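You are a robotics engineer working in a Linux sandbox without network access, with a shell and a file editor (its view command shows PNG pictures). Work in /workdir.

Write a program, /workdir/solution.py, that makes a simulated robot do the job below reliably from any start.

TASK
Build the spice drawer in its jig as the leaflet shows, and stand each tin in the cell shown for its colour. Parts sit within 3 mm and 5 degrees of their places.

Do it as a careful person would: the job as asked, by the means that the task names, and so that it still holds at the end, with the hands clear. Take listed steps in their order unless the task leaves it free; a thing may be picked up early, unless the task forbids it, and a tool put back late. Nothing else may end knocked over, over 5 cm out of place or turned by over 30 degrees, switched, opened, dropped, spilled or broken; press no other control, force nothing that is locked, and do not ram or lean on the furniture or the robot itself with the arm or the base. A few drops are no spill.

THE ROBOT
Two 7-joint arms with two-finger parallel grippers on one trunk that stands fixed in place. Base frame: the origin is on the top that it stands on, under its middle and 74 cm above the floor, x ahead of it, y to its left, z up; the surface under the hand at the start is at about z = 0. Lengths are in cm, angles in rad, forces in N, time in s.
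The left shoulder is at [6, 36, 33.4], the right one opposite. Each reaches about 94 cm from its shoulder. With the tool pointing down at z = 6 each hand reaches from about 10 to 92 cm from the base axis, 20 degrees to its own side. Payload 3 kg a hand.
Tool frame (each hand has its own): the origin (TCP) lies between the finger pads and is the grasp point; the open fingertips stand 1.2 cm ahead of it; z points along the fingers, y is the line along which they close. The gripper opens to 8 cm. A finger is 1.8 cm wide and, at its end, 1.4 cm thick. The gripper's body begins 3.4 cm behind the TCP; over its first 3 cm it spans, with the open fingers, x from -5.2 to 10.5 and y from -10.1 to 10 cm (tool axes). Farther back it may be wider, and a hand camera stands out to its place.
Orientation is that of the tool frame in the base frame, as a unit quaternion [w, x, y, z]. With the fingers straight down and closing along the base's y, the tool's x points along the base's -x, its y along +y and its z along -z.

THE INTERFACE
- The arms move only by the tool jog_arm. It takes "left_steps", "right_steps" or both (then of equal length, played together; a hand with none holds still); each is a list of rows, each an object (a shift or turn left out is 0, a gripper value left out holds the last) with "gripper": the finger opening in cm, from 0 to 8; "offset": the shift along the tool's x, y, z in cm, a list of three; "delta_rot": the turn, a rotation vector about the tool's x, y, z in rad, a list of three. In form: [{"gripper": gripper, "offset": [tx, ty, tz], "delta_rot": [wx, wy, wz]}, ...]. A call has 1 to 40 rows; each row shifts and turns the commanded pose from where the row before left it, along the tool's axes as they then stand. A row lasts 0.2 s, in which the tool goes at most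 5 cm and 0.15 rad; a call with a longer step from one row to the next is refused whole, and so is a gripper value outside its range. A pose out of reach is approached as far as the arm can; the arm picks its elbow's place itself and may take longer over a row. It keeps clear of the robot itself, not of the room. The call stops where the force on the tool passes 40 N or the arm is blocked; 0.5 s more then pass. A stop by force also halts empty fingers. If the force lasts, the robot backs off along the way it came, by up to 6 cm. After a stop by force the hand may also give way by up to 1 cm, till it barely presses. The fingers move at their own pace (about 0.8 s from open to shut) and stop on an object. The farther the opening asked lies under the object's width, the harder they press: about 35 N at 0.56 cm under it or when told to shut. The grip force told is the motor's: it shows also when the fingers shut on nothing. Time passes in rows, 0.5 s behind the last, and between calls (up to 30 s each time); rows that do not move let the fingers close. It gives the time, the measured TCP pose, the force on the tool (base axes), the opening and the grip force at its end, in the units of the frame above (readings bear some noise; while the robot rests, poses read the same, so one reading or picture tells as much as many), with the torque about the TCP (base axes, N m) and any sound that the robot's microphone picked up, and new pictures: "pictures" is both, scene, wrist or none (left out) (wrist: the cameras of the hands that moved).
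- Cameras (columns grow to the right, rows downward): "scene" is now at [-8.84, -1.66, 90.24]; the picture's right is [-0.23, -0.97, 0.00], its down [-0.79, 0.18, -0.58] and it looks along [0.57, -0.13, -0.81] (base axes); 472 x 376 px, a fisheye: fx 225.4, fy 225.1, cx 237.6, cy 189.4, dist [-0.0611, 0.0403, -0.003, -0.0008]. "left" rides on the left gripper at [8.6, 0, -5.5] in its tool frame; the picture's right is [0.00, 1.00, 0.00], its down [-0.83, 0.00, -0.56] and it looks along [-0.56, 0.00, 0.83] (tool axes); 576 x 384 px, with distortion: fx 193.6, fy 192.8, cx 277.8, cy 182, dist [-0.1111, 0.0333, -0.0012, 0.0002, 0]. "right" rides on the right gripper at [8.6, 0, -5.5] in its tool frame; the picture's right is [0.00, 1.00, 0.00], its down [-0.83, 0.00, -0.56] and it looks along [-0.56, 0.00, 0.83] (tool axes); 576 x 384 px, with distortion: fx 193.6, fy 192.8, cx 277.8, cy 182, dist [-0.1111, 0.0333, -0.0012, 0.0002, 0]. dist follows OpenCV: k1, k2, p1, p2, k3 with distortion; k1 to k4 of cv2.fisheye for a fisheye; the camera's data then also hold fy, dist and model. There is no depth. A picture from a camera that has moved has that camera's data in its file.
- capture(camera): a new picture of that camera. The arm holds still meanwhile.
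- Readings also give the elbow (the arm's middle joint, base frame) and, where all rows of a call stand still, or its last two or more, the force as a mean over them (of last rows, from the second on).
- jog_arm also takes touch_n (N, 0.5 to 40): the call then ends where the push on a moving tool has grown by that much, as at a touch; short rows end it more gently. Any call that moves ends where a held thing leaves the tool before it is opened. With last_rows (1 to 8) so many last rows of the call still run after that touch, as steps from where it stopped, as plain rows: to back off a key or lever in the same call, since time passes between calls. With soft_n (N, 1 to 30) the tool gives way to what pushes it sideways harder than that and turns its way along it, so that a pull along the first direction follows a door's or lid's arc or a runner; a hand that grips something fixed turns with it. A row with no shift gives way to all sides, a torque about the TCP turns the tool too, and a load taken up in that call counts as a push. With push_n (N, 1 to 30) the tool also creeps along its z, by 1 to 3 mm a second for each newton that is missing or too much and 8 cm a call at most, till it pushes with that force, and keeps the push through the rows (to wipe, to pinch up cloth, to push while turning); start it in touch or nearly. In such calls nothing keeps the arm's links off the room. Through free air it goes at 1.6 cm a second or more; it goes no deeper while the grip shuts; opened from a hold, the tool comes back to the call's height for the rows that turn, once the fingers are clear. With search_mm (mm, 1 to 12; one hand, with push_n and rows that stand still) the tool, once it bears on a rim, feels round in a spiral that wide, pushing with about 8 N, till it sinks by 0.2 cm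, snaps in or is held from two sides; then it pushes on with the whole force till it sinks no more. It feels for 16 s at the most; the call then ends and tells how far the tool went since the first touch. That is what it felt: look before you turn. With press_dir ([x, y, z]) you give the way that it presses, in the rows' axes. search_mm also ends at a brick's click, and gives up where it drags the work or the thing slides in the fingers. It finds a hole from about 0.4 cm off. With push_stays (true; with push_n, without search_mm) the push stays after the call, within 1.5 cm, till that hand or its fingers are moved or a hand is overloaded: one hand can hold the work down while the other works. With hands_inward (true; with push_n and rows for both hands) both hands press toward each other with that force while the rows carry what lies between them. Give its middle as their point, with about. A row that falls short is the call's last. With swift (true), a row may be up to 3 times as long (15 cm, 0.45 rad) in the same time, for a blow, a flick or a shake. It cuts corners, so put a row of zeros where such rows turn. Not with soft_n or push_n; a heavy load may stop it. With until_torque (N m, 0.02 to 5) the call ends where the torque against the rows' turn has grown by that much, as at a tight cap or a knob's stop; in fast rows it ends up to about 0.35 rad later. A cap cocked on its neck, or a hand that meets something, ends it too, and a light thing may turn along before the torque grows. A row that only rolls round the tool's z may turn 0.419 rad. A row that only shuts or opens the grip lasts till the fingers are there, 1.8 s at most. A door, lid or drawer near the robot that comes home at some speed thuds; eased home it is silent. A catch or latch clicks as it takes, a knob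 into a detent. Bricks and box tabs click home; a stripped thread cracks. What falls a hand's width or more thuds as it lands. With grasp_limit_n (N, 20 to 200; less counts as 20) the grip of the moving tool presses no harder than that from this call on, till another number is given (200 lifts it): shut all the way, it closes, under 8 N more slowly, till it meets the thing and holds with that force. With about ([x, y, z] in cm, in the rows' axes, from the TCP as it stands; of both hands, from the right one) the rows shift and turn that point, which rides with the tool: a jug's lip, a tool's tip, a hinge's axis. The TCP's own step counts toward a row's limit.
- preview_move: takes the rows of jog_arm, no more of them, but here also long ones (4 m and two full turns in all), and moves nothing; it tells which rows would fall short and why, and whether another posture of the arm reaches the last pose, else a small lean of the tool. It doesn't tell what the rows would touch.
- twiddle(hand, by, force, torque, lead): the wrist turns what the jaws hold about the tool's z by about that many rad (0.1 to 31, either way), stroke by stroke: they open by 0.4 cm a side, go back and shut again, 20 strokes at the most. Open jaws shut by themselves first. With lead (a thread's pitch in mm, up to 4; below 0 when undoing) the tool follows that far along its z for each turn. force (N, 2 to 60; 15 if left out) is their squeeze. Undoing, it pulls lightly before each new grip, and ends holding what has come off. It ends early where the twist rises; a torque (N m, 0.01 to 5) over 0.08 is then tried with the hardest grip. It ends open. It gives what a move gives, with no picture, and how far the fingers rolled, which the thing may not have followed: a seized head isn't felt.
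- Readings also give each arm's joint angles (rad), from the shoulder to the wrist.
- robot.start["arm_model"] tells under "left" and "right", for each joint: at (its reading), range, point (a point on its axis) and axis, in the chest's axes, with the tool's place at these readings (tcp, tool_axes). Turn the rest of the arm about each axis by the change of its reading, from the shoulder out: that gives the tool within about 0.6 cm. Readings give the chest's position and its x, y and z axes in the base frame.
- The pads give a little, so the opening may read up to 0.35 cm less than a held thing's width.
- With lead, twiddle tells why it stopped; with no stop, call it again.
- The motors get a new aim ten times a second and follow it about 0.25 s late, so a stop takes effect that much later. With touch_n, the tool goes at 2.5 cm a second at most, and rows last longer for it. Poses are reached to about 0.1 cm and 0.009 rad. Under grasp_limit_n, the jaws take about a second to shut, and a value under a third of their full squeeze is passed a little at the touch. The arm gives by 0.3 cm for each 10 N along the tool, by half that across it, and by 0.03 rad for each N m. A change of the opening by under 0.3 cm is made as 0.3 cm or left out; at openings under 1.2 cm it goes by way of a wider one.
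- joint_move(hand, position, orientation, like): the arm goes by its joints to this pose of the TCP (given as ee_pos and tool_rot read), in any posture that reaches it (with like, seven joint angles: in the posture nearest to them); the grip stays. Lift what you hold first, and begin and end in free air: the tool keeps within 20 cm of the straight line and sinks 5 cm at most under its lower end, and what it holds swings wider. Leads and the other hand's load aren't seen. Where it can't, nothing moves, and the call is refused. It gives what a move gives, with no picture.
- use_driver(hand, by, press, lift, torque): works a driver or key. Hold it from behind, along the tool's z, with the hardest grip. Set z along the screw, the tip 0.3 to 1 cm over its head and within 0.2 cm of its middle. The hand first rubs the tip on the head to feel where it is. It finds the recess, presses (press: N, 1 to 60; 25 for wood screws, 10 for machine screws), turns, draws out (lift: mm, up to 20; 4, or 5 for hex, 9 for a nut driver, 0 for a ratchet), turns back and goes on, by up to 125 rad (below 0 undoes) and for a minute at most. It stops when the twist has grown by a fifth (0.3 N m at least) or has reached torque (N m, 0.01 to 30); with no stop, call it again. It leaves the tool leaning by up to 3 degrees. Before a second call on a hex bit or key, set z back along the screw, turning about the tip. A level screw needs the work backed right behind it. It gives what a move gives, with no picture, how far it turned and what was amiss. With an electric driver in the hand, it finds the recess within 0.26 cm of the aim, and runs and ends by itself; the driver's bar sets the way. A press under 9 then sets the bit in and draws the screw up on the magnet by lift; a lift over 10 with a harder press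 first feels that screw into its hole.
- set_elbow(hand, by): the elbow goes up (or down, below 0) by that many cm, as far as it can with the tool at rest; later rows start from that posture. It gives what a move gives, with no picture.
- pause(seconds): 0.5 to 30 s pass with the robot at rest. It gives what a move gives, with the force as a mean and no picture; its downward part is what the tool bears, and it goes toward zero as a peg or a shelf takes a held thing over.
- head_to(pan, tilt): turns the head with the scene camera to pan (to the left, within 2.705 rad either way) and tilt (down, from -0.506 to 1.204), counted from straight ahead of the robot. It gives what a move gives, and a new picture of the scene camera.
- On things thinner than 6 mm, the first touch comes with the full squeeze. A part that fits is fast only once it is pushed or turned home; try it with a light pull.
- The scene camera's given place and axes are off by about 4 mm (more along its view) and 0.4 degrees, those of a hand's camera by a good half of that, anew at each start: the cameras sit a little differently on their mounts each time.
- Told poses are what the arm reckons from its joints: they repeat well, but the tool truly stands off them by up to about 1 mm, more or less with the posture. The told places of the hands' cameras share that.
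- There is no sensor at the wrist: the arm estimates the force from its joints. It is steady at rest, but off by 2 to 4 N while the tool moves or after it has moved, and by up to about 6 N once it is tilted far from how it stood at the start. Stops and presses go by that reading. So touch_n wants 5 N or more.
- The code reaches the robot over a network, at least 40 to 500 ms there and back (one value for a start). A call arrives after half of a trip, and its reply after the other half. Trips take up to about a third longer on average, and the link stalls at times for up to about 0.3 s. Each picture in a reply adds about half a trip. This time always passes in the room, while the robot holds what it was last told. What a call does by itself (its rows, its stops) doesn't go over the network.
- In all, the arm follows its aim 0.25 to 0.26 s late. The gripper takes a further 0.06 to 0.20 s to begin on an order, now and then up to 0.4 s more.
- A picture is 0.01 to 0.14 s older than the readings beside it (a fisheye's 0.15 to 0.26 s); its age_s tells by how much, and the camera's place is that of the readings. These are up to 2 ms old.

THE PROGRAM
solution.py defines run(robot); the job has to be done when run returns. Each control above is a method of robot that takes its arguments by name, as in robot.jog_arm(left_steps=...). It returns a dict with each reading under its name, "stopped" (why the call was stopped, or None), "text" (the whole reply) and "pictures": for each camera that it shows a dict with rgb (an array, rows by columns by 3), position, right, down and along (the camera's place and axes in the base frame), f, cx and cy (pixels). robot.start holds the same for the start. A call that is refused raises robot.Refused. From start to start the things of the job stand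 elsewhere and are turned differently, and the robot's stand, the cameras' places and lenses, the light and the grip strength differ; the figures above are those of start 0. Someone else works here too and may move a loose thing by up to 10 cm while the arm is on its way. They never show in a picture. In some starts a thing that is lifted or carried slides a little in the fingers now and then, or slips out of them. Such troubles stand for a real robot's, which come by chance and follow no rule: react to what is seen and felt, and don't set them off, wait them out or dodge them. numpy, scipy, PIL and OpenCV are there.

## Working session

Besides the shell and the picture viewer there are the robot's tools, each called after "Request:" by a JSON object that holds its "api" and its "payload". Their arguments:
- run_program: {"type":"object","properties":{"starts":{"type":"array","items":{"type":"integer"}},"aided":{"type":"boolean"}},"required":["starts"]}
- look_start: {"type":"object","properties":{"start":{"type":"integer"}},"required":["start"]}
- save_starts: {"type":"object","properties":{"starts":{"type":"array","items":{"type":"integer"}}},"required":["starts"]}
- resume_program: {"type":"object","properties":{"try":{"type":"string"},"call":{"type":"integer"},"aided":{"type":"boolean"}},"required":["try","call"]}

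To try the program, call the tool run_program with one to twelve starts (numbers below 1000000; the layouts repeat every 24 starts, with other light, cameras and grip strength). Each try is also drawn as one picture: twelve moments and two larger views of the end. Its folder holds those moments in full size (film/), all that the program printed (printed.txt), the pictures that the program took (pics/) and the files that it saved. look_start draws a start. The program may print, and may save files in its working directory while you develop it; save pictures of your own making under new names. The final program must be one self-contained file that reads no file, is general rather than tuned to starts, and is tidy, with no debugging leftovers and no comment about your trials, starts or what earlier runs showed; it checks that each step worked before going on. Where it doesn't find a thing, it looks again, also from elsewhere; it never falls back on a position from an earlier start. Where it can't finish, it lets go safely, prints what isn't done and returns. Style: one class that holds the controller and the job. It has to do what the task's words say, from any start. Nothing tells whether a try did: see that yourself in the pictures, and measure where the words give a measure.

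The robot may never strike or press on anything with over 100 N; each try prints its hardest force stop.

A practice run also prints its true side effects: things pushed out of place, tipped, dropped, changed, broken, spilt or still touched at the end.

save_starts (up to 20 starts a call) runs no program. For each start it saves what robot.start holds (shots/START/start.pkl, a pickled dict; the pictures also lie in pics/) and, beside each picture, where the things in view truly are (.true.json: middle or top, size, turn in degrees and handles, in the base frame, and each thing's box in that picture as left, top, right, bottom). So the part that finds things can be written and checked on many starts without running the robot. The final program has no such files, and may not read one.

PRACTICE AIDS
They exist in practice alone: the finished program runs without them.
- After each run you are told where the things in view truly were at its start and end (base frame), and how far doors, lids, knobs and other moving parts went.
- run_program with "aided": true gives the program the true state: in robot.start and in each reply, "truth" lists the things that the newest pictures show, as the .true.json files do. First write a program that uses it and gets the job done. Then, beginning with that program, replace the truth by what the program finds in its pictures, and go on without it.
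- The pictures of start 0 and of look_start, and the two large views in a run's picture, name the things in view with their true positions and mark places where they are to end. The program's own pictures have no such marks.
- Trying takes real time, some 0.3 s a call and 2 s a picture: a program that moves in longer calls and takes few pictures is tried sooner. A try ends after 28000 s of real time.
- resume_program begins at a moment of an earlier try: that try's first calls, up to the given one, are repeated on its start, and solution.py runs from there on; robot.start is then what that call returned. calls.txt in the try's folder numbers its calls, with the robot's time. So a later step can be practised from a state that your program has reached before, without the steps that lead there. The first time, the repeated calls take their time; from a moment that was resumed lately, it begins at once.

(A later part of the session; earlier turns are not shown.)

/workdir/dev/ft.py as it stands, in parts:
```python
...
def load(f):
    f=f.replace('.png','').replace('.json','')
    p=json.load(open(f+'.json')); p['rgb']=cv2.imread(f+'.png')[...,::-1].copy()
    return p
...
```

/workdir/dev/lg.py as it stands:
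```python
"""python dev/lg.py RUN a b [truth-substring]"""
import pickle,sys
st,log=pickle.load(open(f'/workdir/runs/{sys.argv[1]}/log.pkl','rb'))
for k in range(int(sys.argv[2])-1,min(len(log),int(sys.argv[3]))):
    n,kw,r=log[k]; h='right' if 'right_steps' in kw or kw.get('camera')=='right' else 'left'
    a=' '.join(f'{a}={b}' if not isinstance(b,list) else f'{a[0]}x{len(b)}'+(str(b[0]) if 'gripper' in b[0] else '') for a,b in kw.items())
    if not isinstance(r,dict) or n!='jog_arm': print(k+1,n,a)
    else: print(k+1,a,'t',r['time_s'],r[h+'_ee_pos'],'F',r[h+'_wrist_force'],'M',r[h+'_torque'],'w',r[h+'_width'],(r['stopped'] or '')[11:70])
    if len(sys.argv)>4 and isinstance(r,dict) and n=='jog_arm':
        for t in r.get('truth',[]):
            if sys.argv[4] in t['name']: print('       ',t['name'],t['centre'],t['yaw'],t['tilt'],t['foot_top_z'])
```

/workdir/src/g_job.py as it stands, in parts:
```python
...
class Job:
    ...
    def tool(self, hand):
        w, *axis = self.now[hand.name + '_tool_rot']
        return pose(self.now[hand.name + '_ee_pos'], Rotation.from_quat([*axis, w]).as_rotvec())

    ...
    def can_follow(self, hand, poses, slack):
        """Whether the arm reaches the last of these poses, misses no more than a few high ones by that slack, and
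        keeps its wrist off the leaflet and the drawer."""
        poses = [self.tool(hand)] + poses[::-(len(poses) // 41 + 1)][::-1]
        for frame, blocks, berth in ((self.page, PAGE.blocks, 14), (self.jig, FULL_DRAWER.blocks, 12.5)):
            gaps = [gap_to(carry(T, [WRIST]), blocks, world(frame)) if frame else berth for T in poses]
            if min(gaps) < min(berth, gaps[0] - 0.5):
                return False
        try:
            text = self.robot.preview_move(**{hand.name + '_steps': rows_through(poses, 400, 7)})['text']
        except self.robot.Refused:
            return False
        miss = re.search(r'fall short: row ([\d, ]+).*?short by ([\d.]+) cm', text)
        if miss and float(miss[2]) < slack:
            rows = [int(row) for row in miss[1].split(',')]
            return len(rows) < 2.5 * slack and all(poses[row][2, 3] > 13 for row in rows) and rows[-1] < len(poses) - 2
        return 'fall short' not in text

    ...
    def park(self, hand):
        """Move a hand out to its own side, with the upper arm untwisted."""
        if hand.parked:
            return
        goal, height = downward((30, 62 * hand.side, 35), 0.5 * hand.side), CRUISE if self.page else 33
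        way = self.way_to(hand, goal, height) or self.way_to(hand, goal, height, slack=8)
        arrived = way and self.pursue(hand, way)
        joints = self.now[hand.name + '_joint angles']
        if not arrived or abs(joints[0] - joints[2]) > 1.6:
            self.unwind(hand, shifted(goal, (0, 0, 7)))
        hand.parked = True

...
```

```bash
cd /workdir; python dev/lg.py 043_start96 436 482 | cut -c1-170 | grep -v "preview"; sed -n 60,130p src/f_arms.py
```

```text
445 lx30 t 785.0 [47.55, 21.99, 16.98] F [1.2, 0.0, -0.4] M [-0.35, 0.18, 0.05] w 4.58 
446 lx26 t 785.9 [47.66, 21.98, 16.84] F [0.7, 1.2, -0.6] M [-0.36, 0.12, 0.18] w 4.58 
447 lx25 t 786.8 [47.8, 22.09, 16.75] F [0.2, 0.4, -0.2] M [-0.12, -0.12, 0.15] w 4.58 
448 lx23 t 787.7 [48.05, 22.46, 16.76] F [-0.3, -1.8, -1.5] M [0.0, -0.26, 0.16] w 4.58 
449 lx22 t 788.6 [48.26, 23.34, 16.96] F [1.6, 1.0, -1.3] M [-0.18, -0.14, 0.11] w 4.58 
450 lx21 t 789.5 [48.46, 24.32, 17.14] F [1.1, 0.4, -1.0] M [-0.13, -0.21, 0.04] w 4.58 
451 lx20 t 790.5 [48.63, 25.29, 17.41] F [1.8, 1.5, -1.0] M [-0.29, 0.12, 0.05] w 4.58 
452 lx19 t 791.4 [48.66, 26.55, 17.72] F [1.7, 1.2, -0.5] M [-0.26, 0.15, 0.05] w 4.58 
453 lx18 t 792.4 [48.48, 28.68, 18.27] F [-0.1, 2.0, -1.6] M [-0.36, -0.21, 0.03] w 4.58 
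454 lx17 t 793.3 [48.16, 30.62, 18.82] F [2.1, 2.1, -0.7] M [-0.21, -0.06, 0.07] w 4.58 
455 lx16 t 794.2 [47.67, 32.59, 19.38] F [0.9, 0.8, -2.3] M [-0.07, -0.21, 0.01] w 4.58 
456 lx9 t 795.1 [47.13, 33.49, 19.8] F [-0.2, 1.5, -1.3] M [-0.02, -0.3, 0.03] w 4.58 
457 lx19 t 796.1 [47.13, 33.48, 20.09] F [0.8, 1.2, -0.6] M [-0.16, -0.05, 0.02] w 4.58 
470 lx22 t 799.6 [47.24, 33.54, 20.03] F [0.6, 0.5, -1.0] M [-0.15, -0.08, 0.09] w 4.58 
471 lx21 t 800.5 [47.33, 33.53, 19.94] F [1.0, 0.3, -1.5] M [-0.23, 0.0, 0.11] w 4.58 
472 lx19 t 801.4 [47.46, 33.69, 19.88] F [0.6, 1.0, -0.7] M [-0.3, 0.01, 0.07] w 4.58 
473 lx19 t 802.3 [47.63, 34.1, 19.87] F [2.0, 1.3, -1.5] M [-0.25, -0.04, 0.06] w 4.58 
474 lx18 t 803.2 [47.66, 34.5, 19.99] F [0.1, 0.5, -1.1] M [-0.18, -0.23, 0.13] w 4.58 
475 lx17 t 804.1 [47.64, 35.49, 20.08] F [-0.1, 1.3, -0.3] M [-0.25, -0.27, 0.07] w 4.58 
476 lx16 t 805.1 [47.47, 36.41, 20.28] F [0.6, 0.2, 0.0] M [-0.15, -0.18, 0.07] w 4.58 
477 lx15 t 806.0 [47.28, 37.39, 20.55] F [-0.2, 0.1, 0.1] M [-0.14, -0.31, 0.04] w 4.58 
478 lx14 t 807.0 [47.05, 38.3, 21.06] F [-1.6, 0.4, -1.3] M [-0.17, -0.32, -0.06] w 4.58 
479 lx8 t 808.2 [46.52, 39.04, 21.72] F [0.3, 0.2, -1.4] M [0.06, -0.2, 0.01] w 4.58 
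480 lx17 t 809.1 [46.53, 39.05, 21.78] F [0.2, 0.2, -1.2] M [0.02, -0.2, 0.06] w 4.58 
    x, y = T[:2, 3] - hand.shoulder
    bearing, middle = np.arctan2(y, x), -hand.side * np.pi / 4
    return np.array([np.hypot(x, y), bearing, T[2, 3], middle + wrap(yaw_of(T) - bearing - middle),
                     np.arctan2(-T[2, 0], -T[2, 2]), np.arcsin(T[2, 1].clip(-1, 1))])


def from_polar(hand, radius, bearing, z, yaw=0.0, pitch=0.0, roll=0.0):
    x, y = hand.shoulder + radius * np.array([np.cos(bearing), np.sin(bearing)])
    return downward((x, y, z), yaw + bearing, pitch, roll)


def strain(hand, T):
    """How awkward a pose is, by the wrist's place and twist: 0 at ease, about 1 at the arm's limits."""
    wrist, twist = carry(T, WRIST), abs(polar(hand, T)[3] * hand.side + 0.5)
    own = np.linalg.norm(wrist - (*hand.shoulder, 33.4))
    other, mast = (np.linalg.norm(wrist[:2] - place) for place in (hand.shoulder * (1, -1), 0))
    return twist / 20 + max((35 - own) / 9, (own - 70) / 9, (33 - other) / 13, (17 - mast) / 7, (3 - wrist[0]) / 6,
                            (twist - 1.7) / 1.1, 0)


def sweep(hand, stops):
    """Closely spaced poses through some polar ones."""
    poses = []
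    for a, b in zip(stops, stops[1:]):
        count = int(np.ceil(np.linalg.norm((b - a) / (4, 4 / max(a[0], b[0]), 4, 0.13, 0.13, 0.13))))
        poses += [from_polar(hand, *stop) for stop in np.linspace(a, b, count + 1)[1:]]
    return poses


def porch(hand, stop):
    """For a polar pose between the two arms' feet or near the other arm's: the one in front of the robot by which it
    is entered and left."""
    T = from_polar(hand, *stop)
    x, y, _ = T[:3, 3]
    if x < 20 and abs(y) < 30:
        return polar(hand, shifted(T, (28 - x, np.clip(y, -10, 10) - y, 0)))
    return polar(hand, shifted(T, (36 - x, 6 * hand.side, 0))) if x < 32 and y * hand.side < -16 else stop


def ways(hand, start, goal, room, cloud, height=CRUISE):
    """Ways up, around the shoulder and down again on which the room stays clear of the cloud."""
    a, b = polar(hand, start), polar(hand, goal)
    for z, radius in product((height, height + 8, 40), (None, 48, 36, 60)):
        over_a, over_b = (np.r_[p[:2], max(p[2], z), p[3:]] for p in (a, b))
        out_a, out_b = (porch(hand, p) for p in (over_a, over_b)) if apart(start, goal)[0] > 6 else (over_a, over_b)
        inner = [np.r_[radius, p[1:4], 0, 0] for p in (out_a, out_b) if radius]
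        across = sweep(hand, [over_a, out_a, *inner, out_b, over_b])
        down = sweep(hand, [over_b, b])[:-1] + [goal]
        margin = min([1.2] + [clearance(cloud, room, T) - 0.1 for T in across[:1] + across[-1:]])
        if margin > 0 and all(clearance(cloud, room, T) > gap for part, gap in ((down, 0), (across, margin)) for T in part):
            yield sweep(hand, [a, over_a]) + across + down


def rows_through(poses, step=4.5, turn=0.14):
    """The rows of jog_arm that lead from the first pose through the others, each making up for the last's rounding."""
    rows, reached = [], poses[0]
    for a, b in zip(poses, poses[1:]):
        change = inverse(a) @ b
        shift, spin = change[:3, 3], turn_of(change)
        count = int(max(np.linalg.norm(shift) / step, np.linalg.norm(spin) / turn)) + 1
        for part in np.linspace(0, 1, count + 1)[1:]:
            change = inverse(reached) @ a @ pose(part * shift, part * spin)
            rows.append({'offset': change[:3, 3].round(2).tolist(), 'delta_rot': turn_of(change).round(3).tolist()})
            reached = reached @ pose(*rows[-1].values())
    return rows


def apart(A, B):
    """How far two poses differ: in place, and in turn."""
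    return np.linalg.norm(A[:3, 3] - B[:3, 3]), np.linalg.norm(turn_of(inverse(A) @ B))
```

```bash
cd /workdir; cat > dev/jq.py <<'E'
"""jq.py RUN hand a b: joints, pose, text of calls"""
import sys,pickle,numpy as np
st,log=pickle.load(open(f'/workdir/runs/{sys.argv[1]}/log.pkl','rb')); h=sys.argv[2]
for k in map(int,sys.argv[3:]):
    n,kw,r=log[k-1]
    if isinstance(r,str): print(k,n,r[:200]); continue
    if n=='preview_move': print(k,n,len(kw.get(h+'_steps',[])),r['text'][:330].replace('\n',' ')); continue
    print(k,n,r[h+'_ee_pos'],r[h+'_tool_rot'],r[h+'_joint angles'],r['text'].split('\n')[0][:200])
E
python dev/jq.py 043_start96 left 340 425 430 431 432 433 434 435 436 444 445 446 456 457 458 459 470 600 620; python dev/lg.py 043_start96 405 436 | cut -c1-120 | grep -v "preview"; python - <<'E'
import pickle
st,log=pickle.load(open('/workdir/runs/043_start96/log.pkl','rb')); print(st['arm_model']['left']['range'])
E
```

```text
340 jog_arm [42.76, 20.02, 5.87] [0.002, -0.001, 1.0, -0.003] [0.663, 0.232, -0.202, 2.702, 0.232, 0.213, 0.241] time_s: 624.9
425 preview_move 3 every row is in reach
430 preview_move 27 left hand would fall short: row 5, 6, 7, 11, 14 (row 5: joint 5, 6 at its end (1 is at the shoulder); short by 1.0 cm and 0.07 rad; another posture of the arm reaches the last pose)
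431 preview_move 3 every row is in reach
432 preview_move 20 left hand would fall short: row 10, 11, 12, 13, 14, 15, 16, 17, 18, 19 (row 10: joint 5, 6 at its end (1 is at the shoulder); short by 2.5 cm and 0.035 rad; another posture of the arm reaches the last pose)
433 preview_move 30 left hand would fall short: row 5, 6, 7, 9, 11, 13, 15, 17, 19, 21, 23, 24, 25 (row 5: joint 5, 6 at its end (1 is at the shoulder); short by 1.0 cm and 0.07 rad; another posture of the arm reaches the last pose)
434 preview_move 24 left hand would fall short: row 6, 7, 8, 9, 10, 11, 12, 13, 14, 15, 16, 17, 18, 19, 20, 21, 22 (row 6: joint 5, 6 at its end (1 is at the shoulder); short by 0.4 cm and 0.07 rad; another posture of the arm reaches the last pose)
435 preview_move 21 left hand would fall short: row 7, 8, 9, 10, 11, 12, 13, 14, 15, 16, 17, 18, 19, 20 (row 7: joint 5, 6 at its end (1 is at the shoulder); short by 1.9 cm and 0.035 rad; another posture of the arm reaches the last pose)
436 preview_move 31 left hand would fall short: row 5, 6, 7, 8, 9, 11, 13, 15, 17, 18, 19, 20, 21, 22, 23, 24, 25, 26 (row 5: joint 5, 6 at its end (1 is at the shoulder); short by 1.4 cm and 0.105 rad; another posture of the arm reaches the last pose)
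444 preview_move 30 left hand would fall short: row 5, 6, 7, 9, 11, 13, 15, 17, 19, 21, 23, 24, 25 (row 5: joint 5, 6 at its end (1 is at the shoulder); short by 1.0 cm and 0.07 rad; another posture of the arm reaches the last pose)
445 jog_arm [47.55, 21.99, 16.98] [0.144, -0.258, 0.955, 0.036] [0.817, 0.312, -0.353, 2.131, 2.875, -0.569, -1.911] time_s: 785.0
446 jog_arm [47.66, 21.98, 16.84] [0.138, -0.258, 0.956, 0.033] [0.761, 0.314, -0.304, 2.122, 2.876, -0.574, -1.922] time_s: 785.9
456 jog_arm [47.13, 33.49, 19.8] [0.119, -0.254, 0.96, 0.005] [-0.089, 0.143, 0.258, 2.239, 2.876, -0.565, -2.251] time_s: 795.1
457 jog_arm [47.13, 33.48, 20.09] [0.118, -0.254, 0.96, 0.005] [-0.108, 0.14, 0.278, 2.236, 2.876, -0.574, -2.253] time_s: 796.1
458 preview_move 14 left hand would fall short: row 1, 2, 3, 4, 5, 6, 7, 8, 9, 10, 11, 12, 13 (row 1: joint 5, 6 at its end (1 is at the shoulder); short by 2.1 cm and 0.017 rad; another posture of the arm reaches the last pose)
459 preview_move 22 left hand would fall short: row 1, 2, 3, 4, 5, 6, 7, 8, 9, 10, 11, 13, 15, 17 (row 1: joint 5, 6 at its end (1 is at the shoulder); short by 2.1 cm and 0.07 rad; another posture of the arm reaches the last pose)
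470 jog_arm [47.24, 33.54, 20.03] [0.116, -0.255, 0.96, 0.001] [-0.173, 0.145, 0.339, 2.232, 2.876, -0.574, -2.257] time_s: 799.6
600 jog_arm [29.99, 61.99, 42.0] [0.0, -0.245, 0.969, -0.001] [-0.56, -0.67, -0.209, 2.454, -0.131, 1.351, -0.201] time_s: 880.3
406 lx1{'gripper': 5.6} t 741.9 [44.11, 28.86, 12.23] F [1.4, 0.9, 0.4] M [-0.3, 0.02, -0.01] w 5.6 
407 lx28 t 748.2 [9.09, -9.51, 12.26] F [1.4, -1.1, 0.1] M [-0.16, 0.14, 0.22] w 5.6 
408 lx1 t 749.1 [8.99, -9.41, 11.92] F [2.3, -1.6, 1.5] M [-0.08, -0.03, 0.21] w 5.6 
409 capture camera=left
410 lx6 touch_n=10 t 751.4 [9.25, -9.12, 9.17] F [0.3, 0.2, 0.6] M [-0.16, -0.12, 0.16] w 5.6 
411 lx5 touch_n=10 t 753.1 [9.21, -9.19, 6.91] F [0.5, 0.6, 0.9] M [-0.32, -0.07, 0.16] w 5.6 
412 lx1{'gripper': 0.0} t 754.4 [9.22, -9.2, 6.93] F [1.4, 0.8, 0.3] M [-0.4, 0.12, 0.2] w 3.67 
414 lx40 t 763.4 [41.58, 10.11, 16.54] F [0.5, 2.2, -1.6] M [-0.35, -0.17, -0.07] w 3.67 
415 lx20 t 768.2 [44.04, 23.1, 14.18] F [2.2, -0.3, -0.5] M [-0.18, 0.04, 0.41] w 3.67 
416 capture camera=left
417 lx2 t 769.8 [44.15, 23.07, 13.82] F [1.8, 2.1, -0.6] M [-0.46, 0.04, 0.32] w 3.67 
418 lx10 touch_n=10 t 772.5 [44.13, 23.14, 8.9] F [1.2, 0.6, -1.2] M [-0.16, -0.06, 0.26] w 3.67 
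419 lx11 touch_n=7 t 775.0 [44.15, 23.16, 7.79] F [0.4, 0.7, -1.0] M [-0.27, -0.21, 0.15] w 3.67 row 9 (left hand): the 
420 lx1{'gripper': 4.6} t 776.6 [44.15, 23.16, 7.79] F [0.5, 1.2, -1.9] M [-0.29, -0.23, 0.15] w 4.58 
421 lx4 t 778.1 [44.11, 23.11, 12.78] F [2.3, -0.3, -0.9] M [-0.06, 0.01, 0.16] w 4.58 
422 capture camera=left
[[-2.86234, 2.86234], [-1.72788, 1.72788], [-2.86234, 2.86234], [0.10472, 3.03687], [-2.86234, 2.86234], [-0.57596, 3.12414], [-3.64774, 2.07694]]Traceback (most recent call last):
  File "/workdir/dev/jq.py", line 8, in <module>
    print(k,n,r[h+'_ee_pos'],r[h+'_tool_rot'],r[h+'_joint angles'],r['text'].split('\n')[0][:200])
              ~^^^^^^^^^^^^^
KeyError: 'left_ee_pos'
```

```bash
cd /workdir; python dev/jq.py 043_start96 left 404 407 412 414 415 421 2>&1 | cut -c1-140; python dev/lg.py 043_start96 480 602 | cut -c1-110 | grep -v "preview" | awk 'NR%4==0' | tail -16; grep -n "^#\(4[0-2]\|5[4-9]\|60\)" runs/043_start96/trace.txt | grep -v preview | cut -c1-150 | head -20
```

```text
Traceback (most recent call last):
  File "/workdir/dev/jq.py", line 8, in <module>
    print(k,n,r[h+'_ee_pos'],r[h+'_tool_rot'],r[h+'_joint angles'],r['text'].split('\n')[0][:200])
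              ~^^^^^^^^^^^^^
KeyError: 'left_ee_pos'
495 lx18 t 814.4 [47.03, 39.17, 21.96] F [0.0, 0.6, -1.0] M [-0.4, -0.24, 0.0] w 4.58 
499 lx14 t 818.0 [47.13, 39.82, 22.15] F [-1.1, 1.2, -1.7] M [-0.22, -0.4, 0.1] w 4.58 
515 lx19 t 824.4 [46.99, 40.32, 22.42] F [0.5, 1.0, -2.4] M [-0.32, -0.26, 0.06] w 4.58 
519 lx15 t 828.0 [47.23, 40.77, 22.66] F [-0.4, 1.1, -0.8] M [-0.36, -0.23, 0.14] w 4.58 
523 lx16 t 831.6 [47.08, 41.1, 22.86] F [0.3, 0.2, -1.2] M [-0.1, -0.22, 0.16] w 4.58 
539 lx16 t 837.8 [47.45, 41.49, 23.1] F [0.1, 0.2, -1.5] M [-0.23, -0.29, 0.13] w 4.58 
543 lx7 t 841.4 [47.39, 42.18, 23.27] F [-0.2, 1.1, 0.2] M [-0.18, -0.21, 0.1] w 4.58 
569 lx17 t 850.0 [47.6, 42.26, 23.57] F [1.4, 1.1, -1.4] M [-0.26, -0.03, 0.09] w 4.58 
573 lx13 t 853.6 [47.67, 43.04, 23.91] F [1.1, 0.6, -1.0] M [-0.16, 0.0, 0.04] w 4.58 
589 lx18 t 859.9 [47.71, 43.14, 24.08] F [-0.9, 1.2, -0.7] M [-0.25, -0.18, 0.02] w 4.58 
593 lx13 t 863.6 [47.72, 44.91, 24.91] F [-0.2, 0.6, -0.1] M [-0.16, -0.18, 0.08] w 4.58 
1:#55 survey jig [29.95 17.06] 0.0022 page [54.83 17.12] L [0.13 0.04 0.12 0.1  0.72 0.18] R [ 0.2   0.12 -0.22 -0.02  0.57  0.05] 
3:#59 == left side racked [37.05 38.59  0.59] [ 0.05  0.02 -0.01  0.78  0.   -0.06] share 0.97 
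130:#408 PLAN tin for cell 2 [ 9.04 -9.45 -0.  ] left [45.54 -1.5   6.89 -1.64  0.55 -0.  ] open 5.6 strain 0.29 1
206:#544 TROUBLE the left hand cannot get away merit 0.43
229:#575 TROUBLE the left hand cannot get away merit 0.43
242:#600 PLAN tin for cell 3 [13.44  5.24  0.  ] right [41.92  1.39  6.81  1.58  0.3   0.  ] open 5.6 strain 0.05 15Traceback (most recent call last):
  File "/workdir/dev/lg.py", line 6, in <module>
    a=' '.join(f'{a}={b}' if not isinstance(b,list) else f'{a[0]}x{len(b)}'+(str(b[0]) if 'gripper' in b[0] else '') for a,b in kw.items())
  File "/workdir/dev/lg.py", line 6, in <genexpr>
    a=' '.join(f'{a}={b}' if not isinstance(b,list) else f'{a[0]}x{len(b)}'+(str(b[0]) if 'gripper' in b[0] else '') for a,b in kw.items())
                                                                                          ^^^^^^^^^^^^^^^^^
TypeError: argument of type 'float' is not iterable
```

```bash
cd /workdir; sed -i "s/if 'gripper' in b\[0\]/if isinstance(b[0],dict) and 'gripper' in b[0]/" dev/lg.py; sed -i "s/    print(k,n,r\[h+'_ee_pos'\]/    if h+'_ee_pos' not in r: continue\n    print(k,n,r[h+'_ee_pos']/" dev/jq.py; python dev/jq.py 043_start96 left 403 406 407 412 414 415 421 2>&1 | cut -c1-140; python dev/jq.py 043_start104 left $(seq 478 505) | cut -c1-230 | grep -v "every row"
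```

```text
403 jog_arm [44.11, 28.89, 12.24] [0.001, 0.342, 0.94, 0.0] [0.719, -0.026, -0.543, 2.768, -0.033, 0.394, -0.492] time_s: 739.9
406 jog_arm [44.11, 28.86, 12.23] [0.0, 0.342, 0.94, 0.004] [0.717, -0.026, -0.541, 2.768, -0.052, 0.396, -0.473] time_s: 741.9
407 jog_arm [9.09, -9.51, 12.26] [0.002, 0.961, -0.002, -0.276] [1.538, 0.206, -0.176, 2.421, 0.833, 0.838, -2.454] time_s: 748.2
412 jog_arm [9.22, -9.2, 6.93] [0.003, 0.963, -0.002, -0.271] [1.506, 0.342, -0.127, 2.398, 0.929, 0.756, -2.564] time_s: 754.4
414 jog_arm [41.58, 10.11, 16.54] [0.247, 0.404, 0.874, -0.111] [1.166, 0.01, -0.363, 2.597, 1.948, 0.033, -2.004] time_s: 763.4
415 jog_arm [44.04, 23.1, 14.18] [0.263, -0.249, 0.929, 0.072] [1.56, 0.433, -0.873, 2.407, 2.517, -0.347, -1.276] time_s: 768.2
421 jog_arm [44.11, 23.11, 12.78] [0.262, -0.252, 0.929, 0.073] [1.522, 0.466, -0.817, 2.409, 2.473, -0.321, -1.197] time_s: 778.1
479 jog_arm [30.22, 61.88, 35.1] [-0.001, -0.248, 0.969, 0.002] [-0.269, -0.707, -0.48, 2.601, -0.332, 1.21, -0.023] time_s: 868.4
480 jog_arm [30.2, 61.9, 35.1] [-0.001, -0.248, 0.969, 0.002] [-0.271, -0.707, -0.48, 2.601, -0.332, 1.208, -0.024] time_s: 873.3
482 jog_arm [30.2, 61.9, 35.1] [-0.001, -0.248, 0.969, 0.002] [-0.269, -0.707, -0.48, 2.601, -0.332, 1.21, -0.024] time_s: 875.7
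483 jog_arm [30.2, 61.9, 35.1] [-0.001, -0.248, 0.969, 0.002] [-0.269, -0.707, -0.48, 2.601, -0.332, 1.21, -0.024] time_s: 877.4
484 jog_arm [30.21, 61.89, 35.1] [-0.001, -0.248, 0.969, 0.002] [-0.269, -0.707, -0.48, 2.601, -0.332, 1.21, -0.024] time_s: 879.7
486 jog_arm [30.22, 61.87, 35.1] [-0.001, -0.248, 0.969, 0.002] [-0.269, -0.707, -0.48, 2.601, -0.332, 1.208, -0.023] time_s: 884.2
488 jog_arm [30.22, 61.86, 35.1] [-0.001, -0.248, 0.969, 0.002] [-0.269, -0.707, -0.48, 2.601, -0.332, 1.208, -0.023] time_s: 886.0
489 jog_arm [30.22, 61.86, 35.1] [-0.001, -0.248, 0.969, 0.002] [-0.269, -0.707, -0.48, 2.601, -0.332, 1.208, -0.023] time_s: 888.8
490 jog_arm [30.22, 61.86, 35.1] [-0.001, -0.248, 0.969, 0.002] [-0.269, -0.707, -0.48, 2.601, -0.332, 1.21, -0.023] time_s: 891.2
491 jog_arm [30.22, 61.86, 35.1] [-0.001, -0.248, 0.969, 0.002] [-0.269, -0.707, -0.48, 2.601, -0.332, 1.21, -0.023] time_s: 892.9
492 jog_arm [30.23, 61.86, 35.1] [-0.001, -0.248, 0.969, 0.002] [-0.269, -0.705, -0.48, 2.601, -0.332, 1.21, -0.023] time_s: 894.4
495 jog_arm [30.23, 61.86, 35.1] [-0.001, -0.248, 0.969, 0.002] [-0.271, -0.707, -0.48, 2.601, -0.332, 1.21, -0.023] time_s: 901.8
496 preview_move 37 left hand would fall short: row 33, 34 (row 33: the arm would meet the other arm; short by 1.0 cm and 0.0 rad; no clear posture reaches the last pose from here; it does with the tool turned by [-0.192, -0.175, 
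497 jog_arm [30.13, 61.84, 35.09] [-0.001, -0.248, 0.969, 0.002] [-0.271, -0.709, -0.48, 2.604, -0.333, 1.21, -0.024] time_s: 904.3
498 jog_arm [8.97, -21.5, 17.04] [0.106, 0.7, 0.699, -0.103] [1.424, 0.239, 0.089, 2.334, -0.023, 0.274, -0.042] time_s: 911.7
499 jog_arm [9.01, -21.52, 17.06] [0.105, 0.7, 0.699, -0.104] [1.421, 0.239, 0.093, 2.334, -0.019, 0.272, -0.047] time_s: 912.6
500 jog_arm [6.11, -22.47, 13.4] [0.106, 0.7, 0.699, -0.105] [1.611, 0.344, -0.037, 2.302, 0.047, 0.195, -0.038] time_s: 914.1
501 preview_move 6 left hand would fall short: row 1, 2, 3, 5, 6 (row 1: the arm would meet the other arm; short by 2.9 cm and 0.0 rad; no clear posture reaches the last pose from here; it does with the tool turned by [-0.209, -0.
502 preview_move 14 left hand would fall short: row 1, 3, 11, 13, 14 (row 1: the arm would meet the other arm; short by 2.9 cm and 0.0 rad; no clear posture reaches the last pose from here; it does with the tool turned by [-0.209,
503 preview_move 25 left hand would fall short: row 2, 3, 22, 24, 25 (row 2: the arm would meet the other arm; short by 0.6 cm and 0.0 rad; no clear posture reaches the last pose from here; it does with the tool turned by [-0.209,
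504 preview_move 31 left hand would fall short: row 2, 3, 28, 30, 31 (row 2: the arm would meet the other arm; short by 0.6 cm and 0.0 rad; no clear posture reaches the last pose from here; it does with the tool turned by [-0.209,
505 preview_move 24 left hand would fall short: row 1, 2, 22, 23, 24 (row 1: the arm would meet the robot's body; short by 1.6 cm and 0.0 rad; no clear posture reaches the last pose from here; it does with the tool turned by [-0.2
```

```bash
cd /workdir; cat dev/snap.py dev/rp.py dev/spy.py; ls dev; python dev/jq.py 043_start104 left $(seq 506 556) | cut -c1-130 | grep -v "preview" | head -20
```

```text
"""snap.py RUN CALL... : replay with the run's own solution.py; pickle the job's state as it is when these calls are about to be made"""
import sys, pickle, copy, cv2, contextlib, io
run_, stops = sys.argv[1], [int(a) for a in sys.argv[2:]]
G = {'__name__': 'sol'}; exec(compile(open(f'/workdir/runs/{run_}/solution.py').read(), 'solution.py', 'exec'), G)
class Done(BaseException): pass
class Tape:
    class Refused(Exception): pass
    def __init__(s): s.start, s.log = pickle.load(open(f'/workdir/runs/{run_}/log.pkl', 'rb')); s.k = 0
    def __getattr__(s, name):
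        def call(**kw):
            if s.k + 1 in stops:
                state = {k: v for k, v in vars(G['JOB']).items() if k != 'robot' and not callable(v)}
                pickle.dump(state, open(f'/workdir/tmp/st_{run_}_{s.k + 1}.pkl', 'wb')); print('saved', s.k + 1, file=sys.stderr)
            if s.k + 1 >= max(stops): raise Done()
            n, _, r = s.log[s.k]
            if n != name: print('DIVERGED at', s.k + 1, n, name, file=sys.stderr); raise Done()
            s.k += 1
            if isinstance(r, str): raise s.Refused(r)
            for p in r.get('pictures', {}).values():
                if p['rgb'].ndim < 3: p['rgb'] = cv2.imdecode(p['rgb'], 1)
            return r
        return call
with contextlib.redirect_stdout(io.StringIO()):
    try: G['run'](G['Spy'](Tape()))
    except Done: pass
"""offline replay: python -i rp.py RUN [stop_call]; replies are matched by order and kind"""
exec(open('/workdir/dev/ft.py').read())
exec(compile(open('/workdir/dev/spy.py').read(),'spy.py','exec'))
class Done(BaseException): pass
class Tape:
    class Refused(Exception): pass
    def __init__(s,run,stop=10**9):
        s.start,s.log=pickle.load(open(f'/workdir/runs/{run}/log.pkl','rb')); s.k=0; s.stop=stop
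    def __getattr__(s,name):
        def call(**kw):
            if s.k>=min(len(s.log),s.stop): raise Done()
            n,_,r=s.log[s.k]
            if n!=name:
                print('DIVERGED at',s.k+1,n,name); raise Done()
            s.k+=1
            if isinstance(r,str): raise s.Refused(r)
            for p in r.get('pictures',{}).values():
                if p['rgb'].ndim<3: p['rgb']=cv2.imdecode(p['rgb'],1)
            return r
        return call
FITS=[]
_fit=fit
def fit(views,plays,*a,**k):
    _fit(views,plays,*a,**k)
    if SNAP: FITS.append((SPY.n,[overlay(v,SNAP[0]) for v in views[-2:]]) if SPY.n>=SNAP[1] else (SPY.n,[]))
SNAP=None
def replay(name,stop=10**9,snap=None):
    global SPY,SNAP
    SNAP=snap; FITS.clear(); SPY=Spy(Tape(name,stop))
    try: run(SPY)
    except Done: pass
    return JOB
if sys.argv[0].endswith('rp.py'):
    replay(sys.argv[1],int(sys.argv[2]) if len(sys.argv)>2 else 10**9)


# ---- development wrapper
import pickle, traceback, time as _time, sys as _sys
np.set_printoptions(precision=2, suppress=True, linewidth=200)
LAST = [0]
_slip_of = slip_of
def slip_of(m, v):
    LAST[0] = _slip_of(m, v); return LAST[0]
MERIT = [0]
_edge_merit = edge_merit
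def edge_merit(v):
    MERIT[0] = _edge_merit(v); return MERIT[0]
TROUBLES = []
def attempt(self, step, *a):
    try: step(*a)
    except (RuntimeError, self.robot.Refused) as e:
        print('#%d TROUBLE' % self.robot.n, e, 'merit %.2f' % MERIT[0]); TROUBLES.append('#%d %s' % (self.robot.n, str(e)[4:].replace('for cell ', '').replace('divider ', '')[:32])); return False
    return True
Job.attempt = attempt
class Spy:
    def __init__(s, robot):
        s.r = robot; s.start = robot.start; s.Refused = robot.Refused; s.log = []; s.n = 0; s.truth = None
    def __getattr__(s, name):
        def call(**kw):
            s.n += 1
            try: r = getattr(s.r, name)(**kw)
            except s.Refused as e:
                s.log.append((name, kw, str(e))); print('  REFUSED', name, e); raise
            s.log.append((name, kw, r))
            if 'truth' in r: s.truth = r['truth']
            if name == 'preview_move' and 'fall short' in r['text']: print('  #%d preview' % s.n, r['text'].split('(', 1)[1][:70])
            if r.get('stopped'):
                h = 'left' if 'left_steps' in kw else 'right'
                print('  #%d STOP' % s.n, r['stopped'][:110], r.get(h + '_ee_pos'), r.get(h + '_wrist_force'))
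            if 'sound' in r['text'] or 'heard' in r['text']: print('  #%d SOUND' % s.n, [l for l in r['text'].split('\n') if 'sound' in l or 'heard' in l])
            return r
        return call
def trace(job, spy):
    def wrap_(name, after):
        f = getattr(job, name)
        def g(*a, **k):
            r = f(*a, **k)
            try: after(r, *a, **k)
            except Exception: traceback.print_exc(file=_sys.stdout)
            return r
        setattr(job, name, g)
    def off(f): return np.r_[f.play.off[:3], 100 * f.play.off[3:]]
    def vec(T): return np.r_[T[:3, 3], 100 * turn_of(T)]
    def mnt(h): return vec(inverse(h.told) @ relative(h.mount))
    def truth(p):
        if not spy.truth: return ''
        t = min(spy.truth, key=lambda t: np.linalg.norm(np.array(t['centre'][:2]) - p[:2]))
        return 'T %s %s y%s t%s %s' % (t['name'][:7], t['centre'], t['yaw'], t['tilt'], t['foot_top_z'])
    H = {
     'survey': lambda r, a: print('#%d survey jig' % spy.n, world(job.jig)[:2, 3], '%.4f' % yaw_of(world(job.jig)), 'page', world(job.page.parent)[:2, 3], 'L', mnt(job.left), 'R', mnt(job.right), '\n   tins', *[world(t.frame)[:2, 3].round(1) for t in job.tins]),
     'sight_racked': lambda r, b, *a: print('#%d ==' % spy.n, b.name, 'racked', world(b.frame)[:3, 3], off(b.frame), 'share %.2f' % found_share(b.frame), truth(world(b.frame)[:3, 3])),
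     'sight_held': lambda r, h, V, B: print('  #%d held' % spy.n, len(V), off(h.load.frame)[[0, 2, 4]], 'mnt', off(h.mount)[:3], 'jig', off(job.jig), 'sh %.2f' % found_share(*B), 'tcp', job.tool(h)[:3, 3],
          *(['miss', vec(inverse(job.slot_pose(h.load)) @ world(V[-1].bodies[-1]))] if hasattr(h.load, 'seated') and B else [])),
     'sits_level': lambda r, b, v: None if r and not np.any(np.abs(LAST[0]) > (.11, .11, .015)) else print('     #%d slip %s' % (spy.n, r), LAST[0], 'tcp', job.tool(job.left)[:3, 3], '' if r else '!!'),
     'approach': lambda r, h, t, g, o: r and print('#%d PLAN' % spy.n, t.name, world(t.frame)[:3, 3], h.name, polar(h, g), 'open %.1f strain %.2f' % (o, strain(h, g)), len(t.tried)),
     'take': lambda r, h, t, g, w, held, *a: print('  #%d took' % spy.n, h.name, 'w', job.width(h), 'tool in thing', vec(inverse(t.frame.local))),
     'carry_tin': lambda r, h, t, S: print('  #%d over' % spy.n, r, polar(h, job.tool(h))),
     'sight_tin': lambda r, h, t, e, *a: print('  #%d tin' % spy.n, h.name, world(t.frame)[:3, 3], 'moved', r[:2], 'merit %.2f' % MERIT[0], 'inJ', carry(inverse(world(job.jig)), world(t.frame)[:3, 3])[:2] - t.cell if a else '', truth(world(t.frame)[:3, 3])),
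     'match_around': lambda r, t, p: print('#%d MATCH' % spy.n, t.name, p, 'merit %.2f' % r[1], (r[0] @ middle_of(t))[:3, 3], 'yaw %.0f tilt %.0f' % (np.degrees(yaw_of(r[0])), np.degrees(np.arccos(r[0][2, 2]))), truth((r[0] @ middle_of(t))[:3, 3])),
     'pass_right': lambda r, b: print('  #%d PASSED right' % spy.n, job.width(job.right), truth((job.pose_of(b) @ middle_of(b))[:3, 3])),
     'pass_left': lambda r, b: print('  #%d PASSED left' % spy.n, (job.pose_of(b) @ middle_of(b))[:3, 3], 'pitch %.1f' % np.degrees(job.pose_of(b)[2, 0]), truth((job.pose_of(b) @ middle_of(b))[:3, 3])),
     'pass_tin': lambda r, g, t: print('  #%d PASSED TIN to' % spy.n, r.name, job.width(r), truth(job.pose_of(t)[:3, 3])),
     'put_back': lambda r, b: print('  #%d PUT BACK' % spy.n, world(b.frame)[:3, 3], truth(world(b.frame)[:3, 3])),
     'inspect': lambda r: print('#%d INSPECT' % spy.n, *['%d:%.2f' % (t.done, np.linalg.norm((world(t.frame)[:3, 3] - job.cell_of(t))[:2])) for t in job.tins]),
     'insert': lambda r, b, n: print('  #%d INSERT' % spy.n, b.name, n, r),
     'enter': lambda r, b, e, n, V: print('  #%d ENTER' % spy.n, b.name, e, n, r, job.now['left_wrist_force']),
     'press_home': lambda r, b: print('  #%d seated' % spy.n, b.name, truth(world(b.frame)[:3, 3]), 't', job.now['time_s']),
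    }
    for k, v in H.items():
        if hasattr(job, k): wrap_(k, v)
def run(robot):
    import contextlib, io
    live = not isinstance(robot, Spy); spy = Spy(robot) if live else robot
    job = Job(spy); trace(job, spy); t0 = _time.process_time(); globals()['JOB'] = job
    out = open('trace.txt', 'w', buffering=1) if live else _sys.stdout
    last = ''
    with contextlib.redirect_stdout(out):
        try: globals().get('script', Job.run)(job)
        except Exception as e: traceback.print_exc(file=_sys.stdout); last = repr(e)
    print('END', sum(t.done for t in job.boards), sum(t.done for t in job.tins), 'cpu %.0f' % (_time.process_time() - t0), last, *TROUBLES[:12], sep='|')
    if live:
        for name, kw, r in spy.log:
            if isinstance(r, dict):
                for p in r.get('pictures', {}).values(): p['rgb'] = cv2.imencode('.png', p['rgb'])[1]
        pickle.dump((robot.start, spy.log), open('log.pkl', 'wb'))
c1.py
chaos.py
chaos_b.py
chaos_t.py
collect.py
cover.py
dragtest.py
drops.py
e1.py
e2.py
e3.py
e4.py
e5.py
e6.py
e7.py
e8.py
e9.py
ed.py
f1.py
f2.py
f3.py
f4.py
f5.py
f6.py
fk.py
ft.py
g1.py
g2.py
g3.py
g4.py
gather.py
griptest.py
h1.py
h2.py
h3.py
h4.py
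harvest.py
harvest2.py
hb.py
hc.py
hm.py
hn.py
jq.py
k1.py
k2.py
k3.py
k4.py
k5.py
k6.py
k7.py
k8.py
k9.py
kin.py
lg.py
lib.py
m1.py
m2.py
m3.py
m4.py
m5.py
m6.py
m7.py
mont.py
mv.py
n1.py
n2.py
n3.py
n4.py
n5.py
o1.py
o2.py
old_fallen.py
oracle.py
p1.py
p2.py
p3.py
plot.py
q1.py
q10.py
q11.py
q2.py
q3.py
q4.py
q5.py
q6.py
q7.py
q8.py
q9.py
r1.py
rp.py
s1.py
selfie.py
sh.py
sites.py
sl.py
sl2.py
snap.py
spikes.py
spy.py
t0.py
tins_only.py
tq.sh
tr.py
tt.sh
tv.sh
viz.py
x1.py
x2.py
y1.py
y2.py
z1.py
549 jog_arm [6.12, -22.47, 13.4] [0.106, 0.7, 0.699, -0.107] [1.609, 0.344, -0.035, 2.302, 0.047, 0.195, -0.04] time_s: 927.5
550 jog_arm [4.84, -22.87, 13.68] [0.106, 0.7, 0.699, -0.107] [1.407, 0.351, 0.159, 2.285, -0.227, 0.215, 0.19] time_s: 929.1
551 jog_arm [4.85, -22.87, 13.68] [0.106, 0.7, 0.699, -0.107] [1.407, 0.351, 0.159, 2.285, -0.225, 0.215, 0.188] time_s: 930.0
552 jog_arm [4.83, -22.85, 13.57] [0.109, 0.698, 0.699, -0.108] [1.414, 0.353, 0.152, 2.288, -0.232, 0.199, 0.197] time_s: 931.0
556 jog_arm [4.84, -22.85, 13.58] [0.11, 0.699, 0.698, -0.109] [1.412, 0.353, 0.152, 2.288, -0.232, 0.199, 0.195] time_s: 933.6
```

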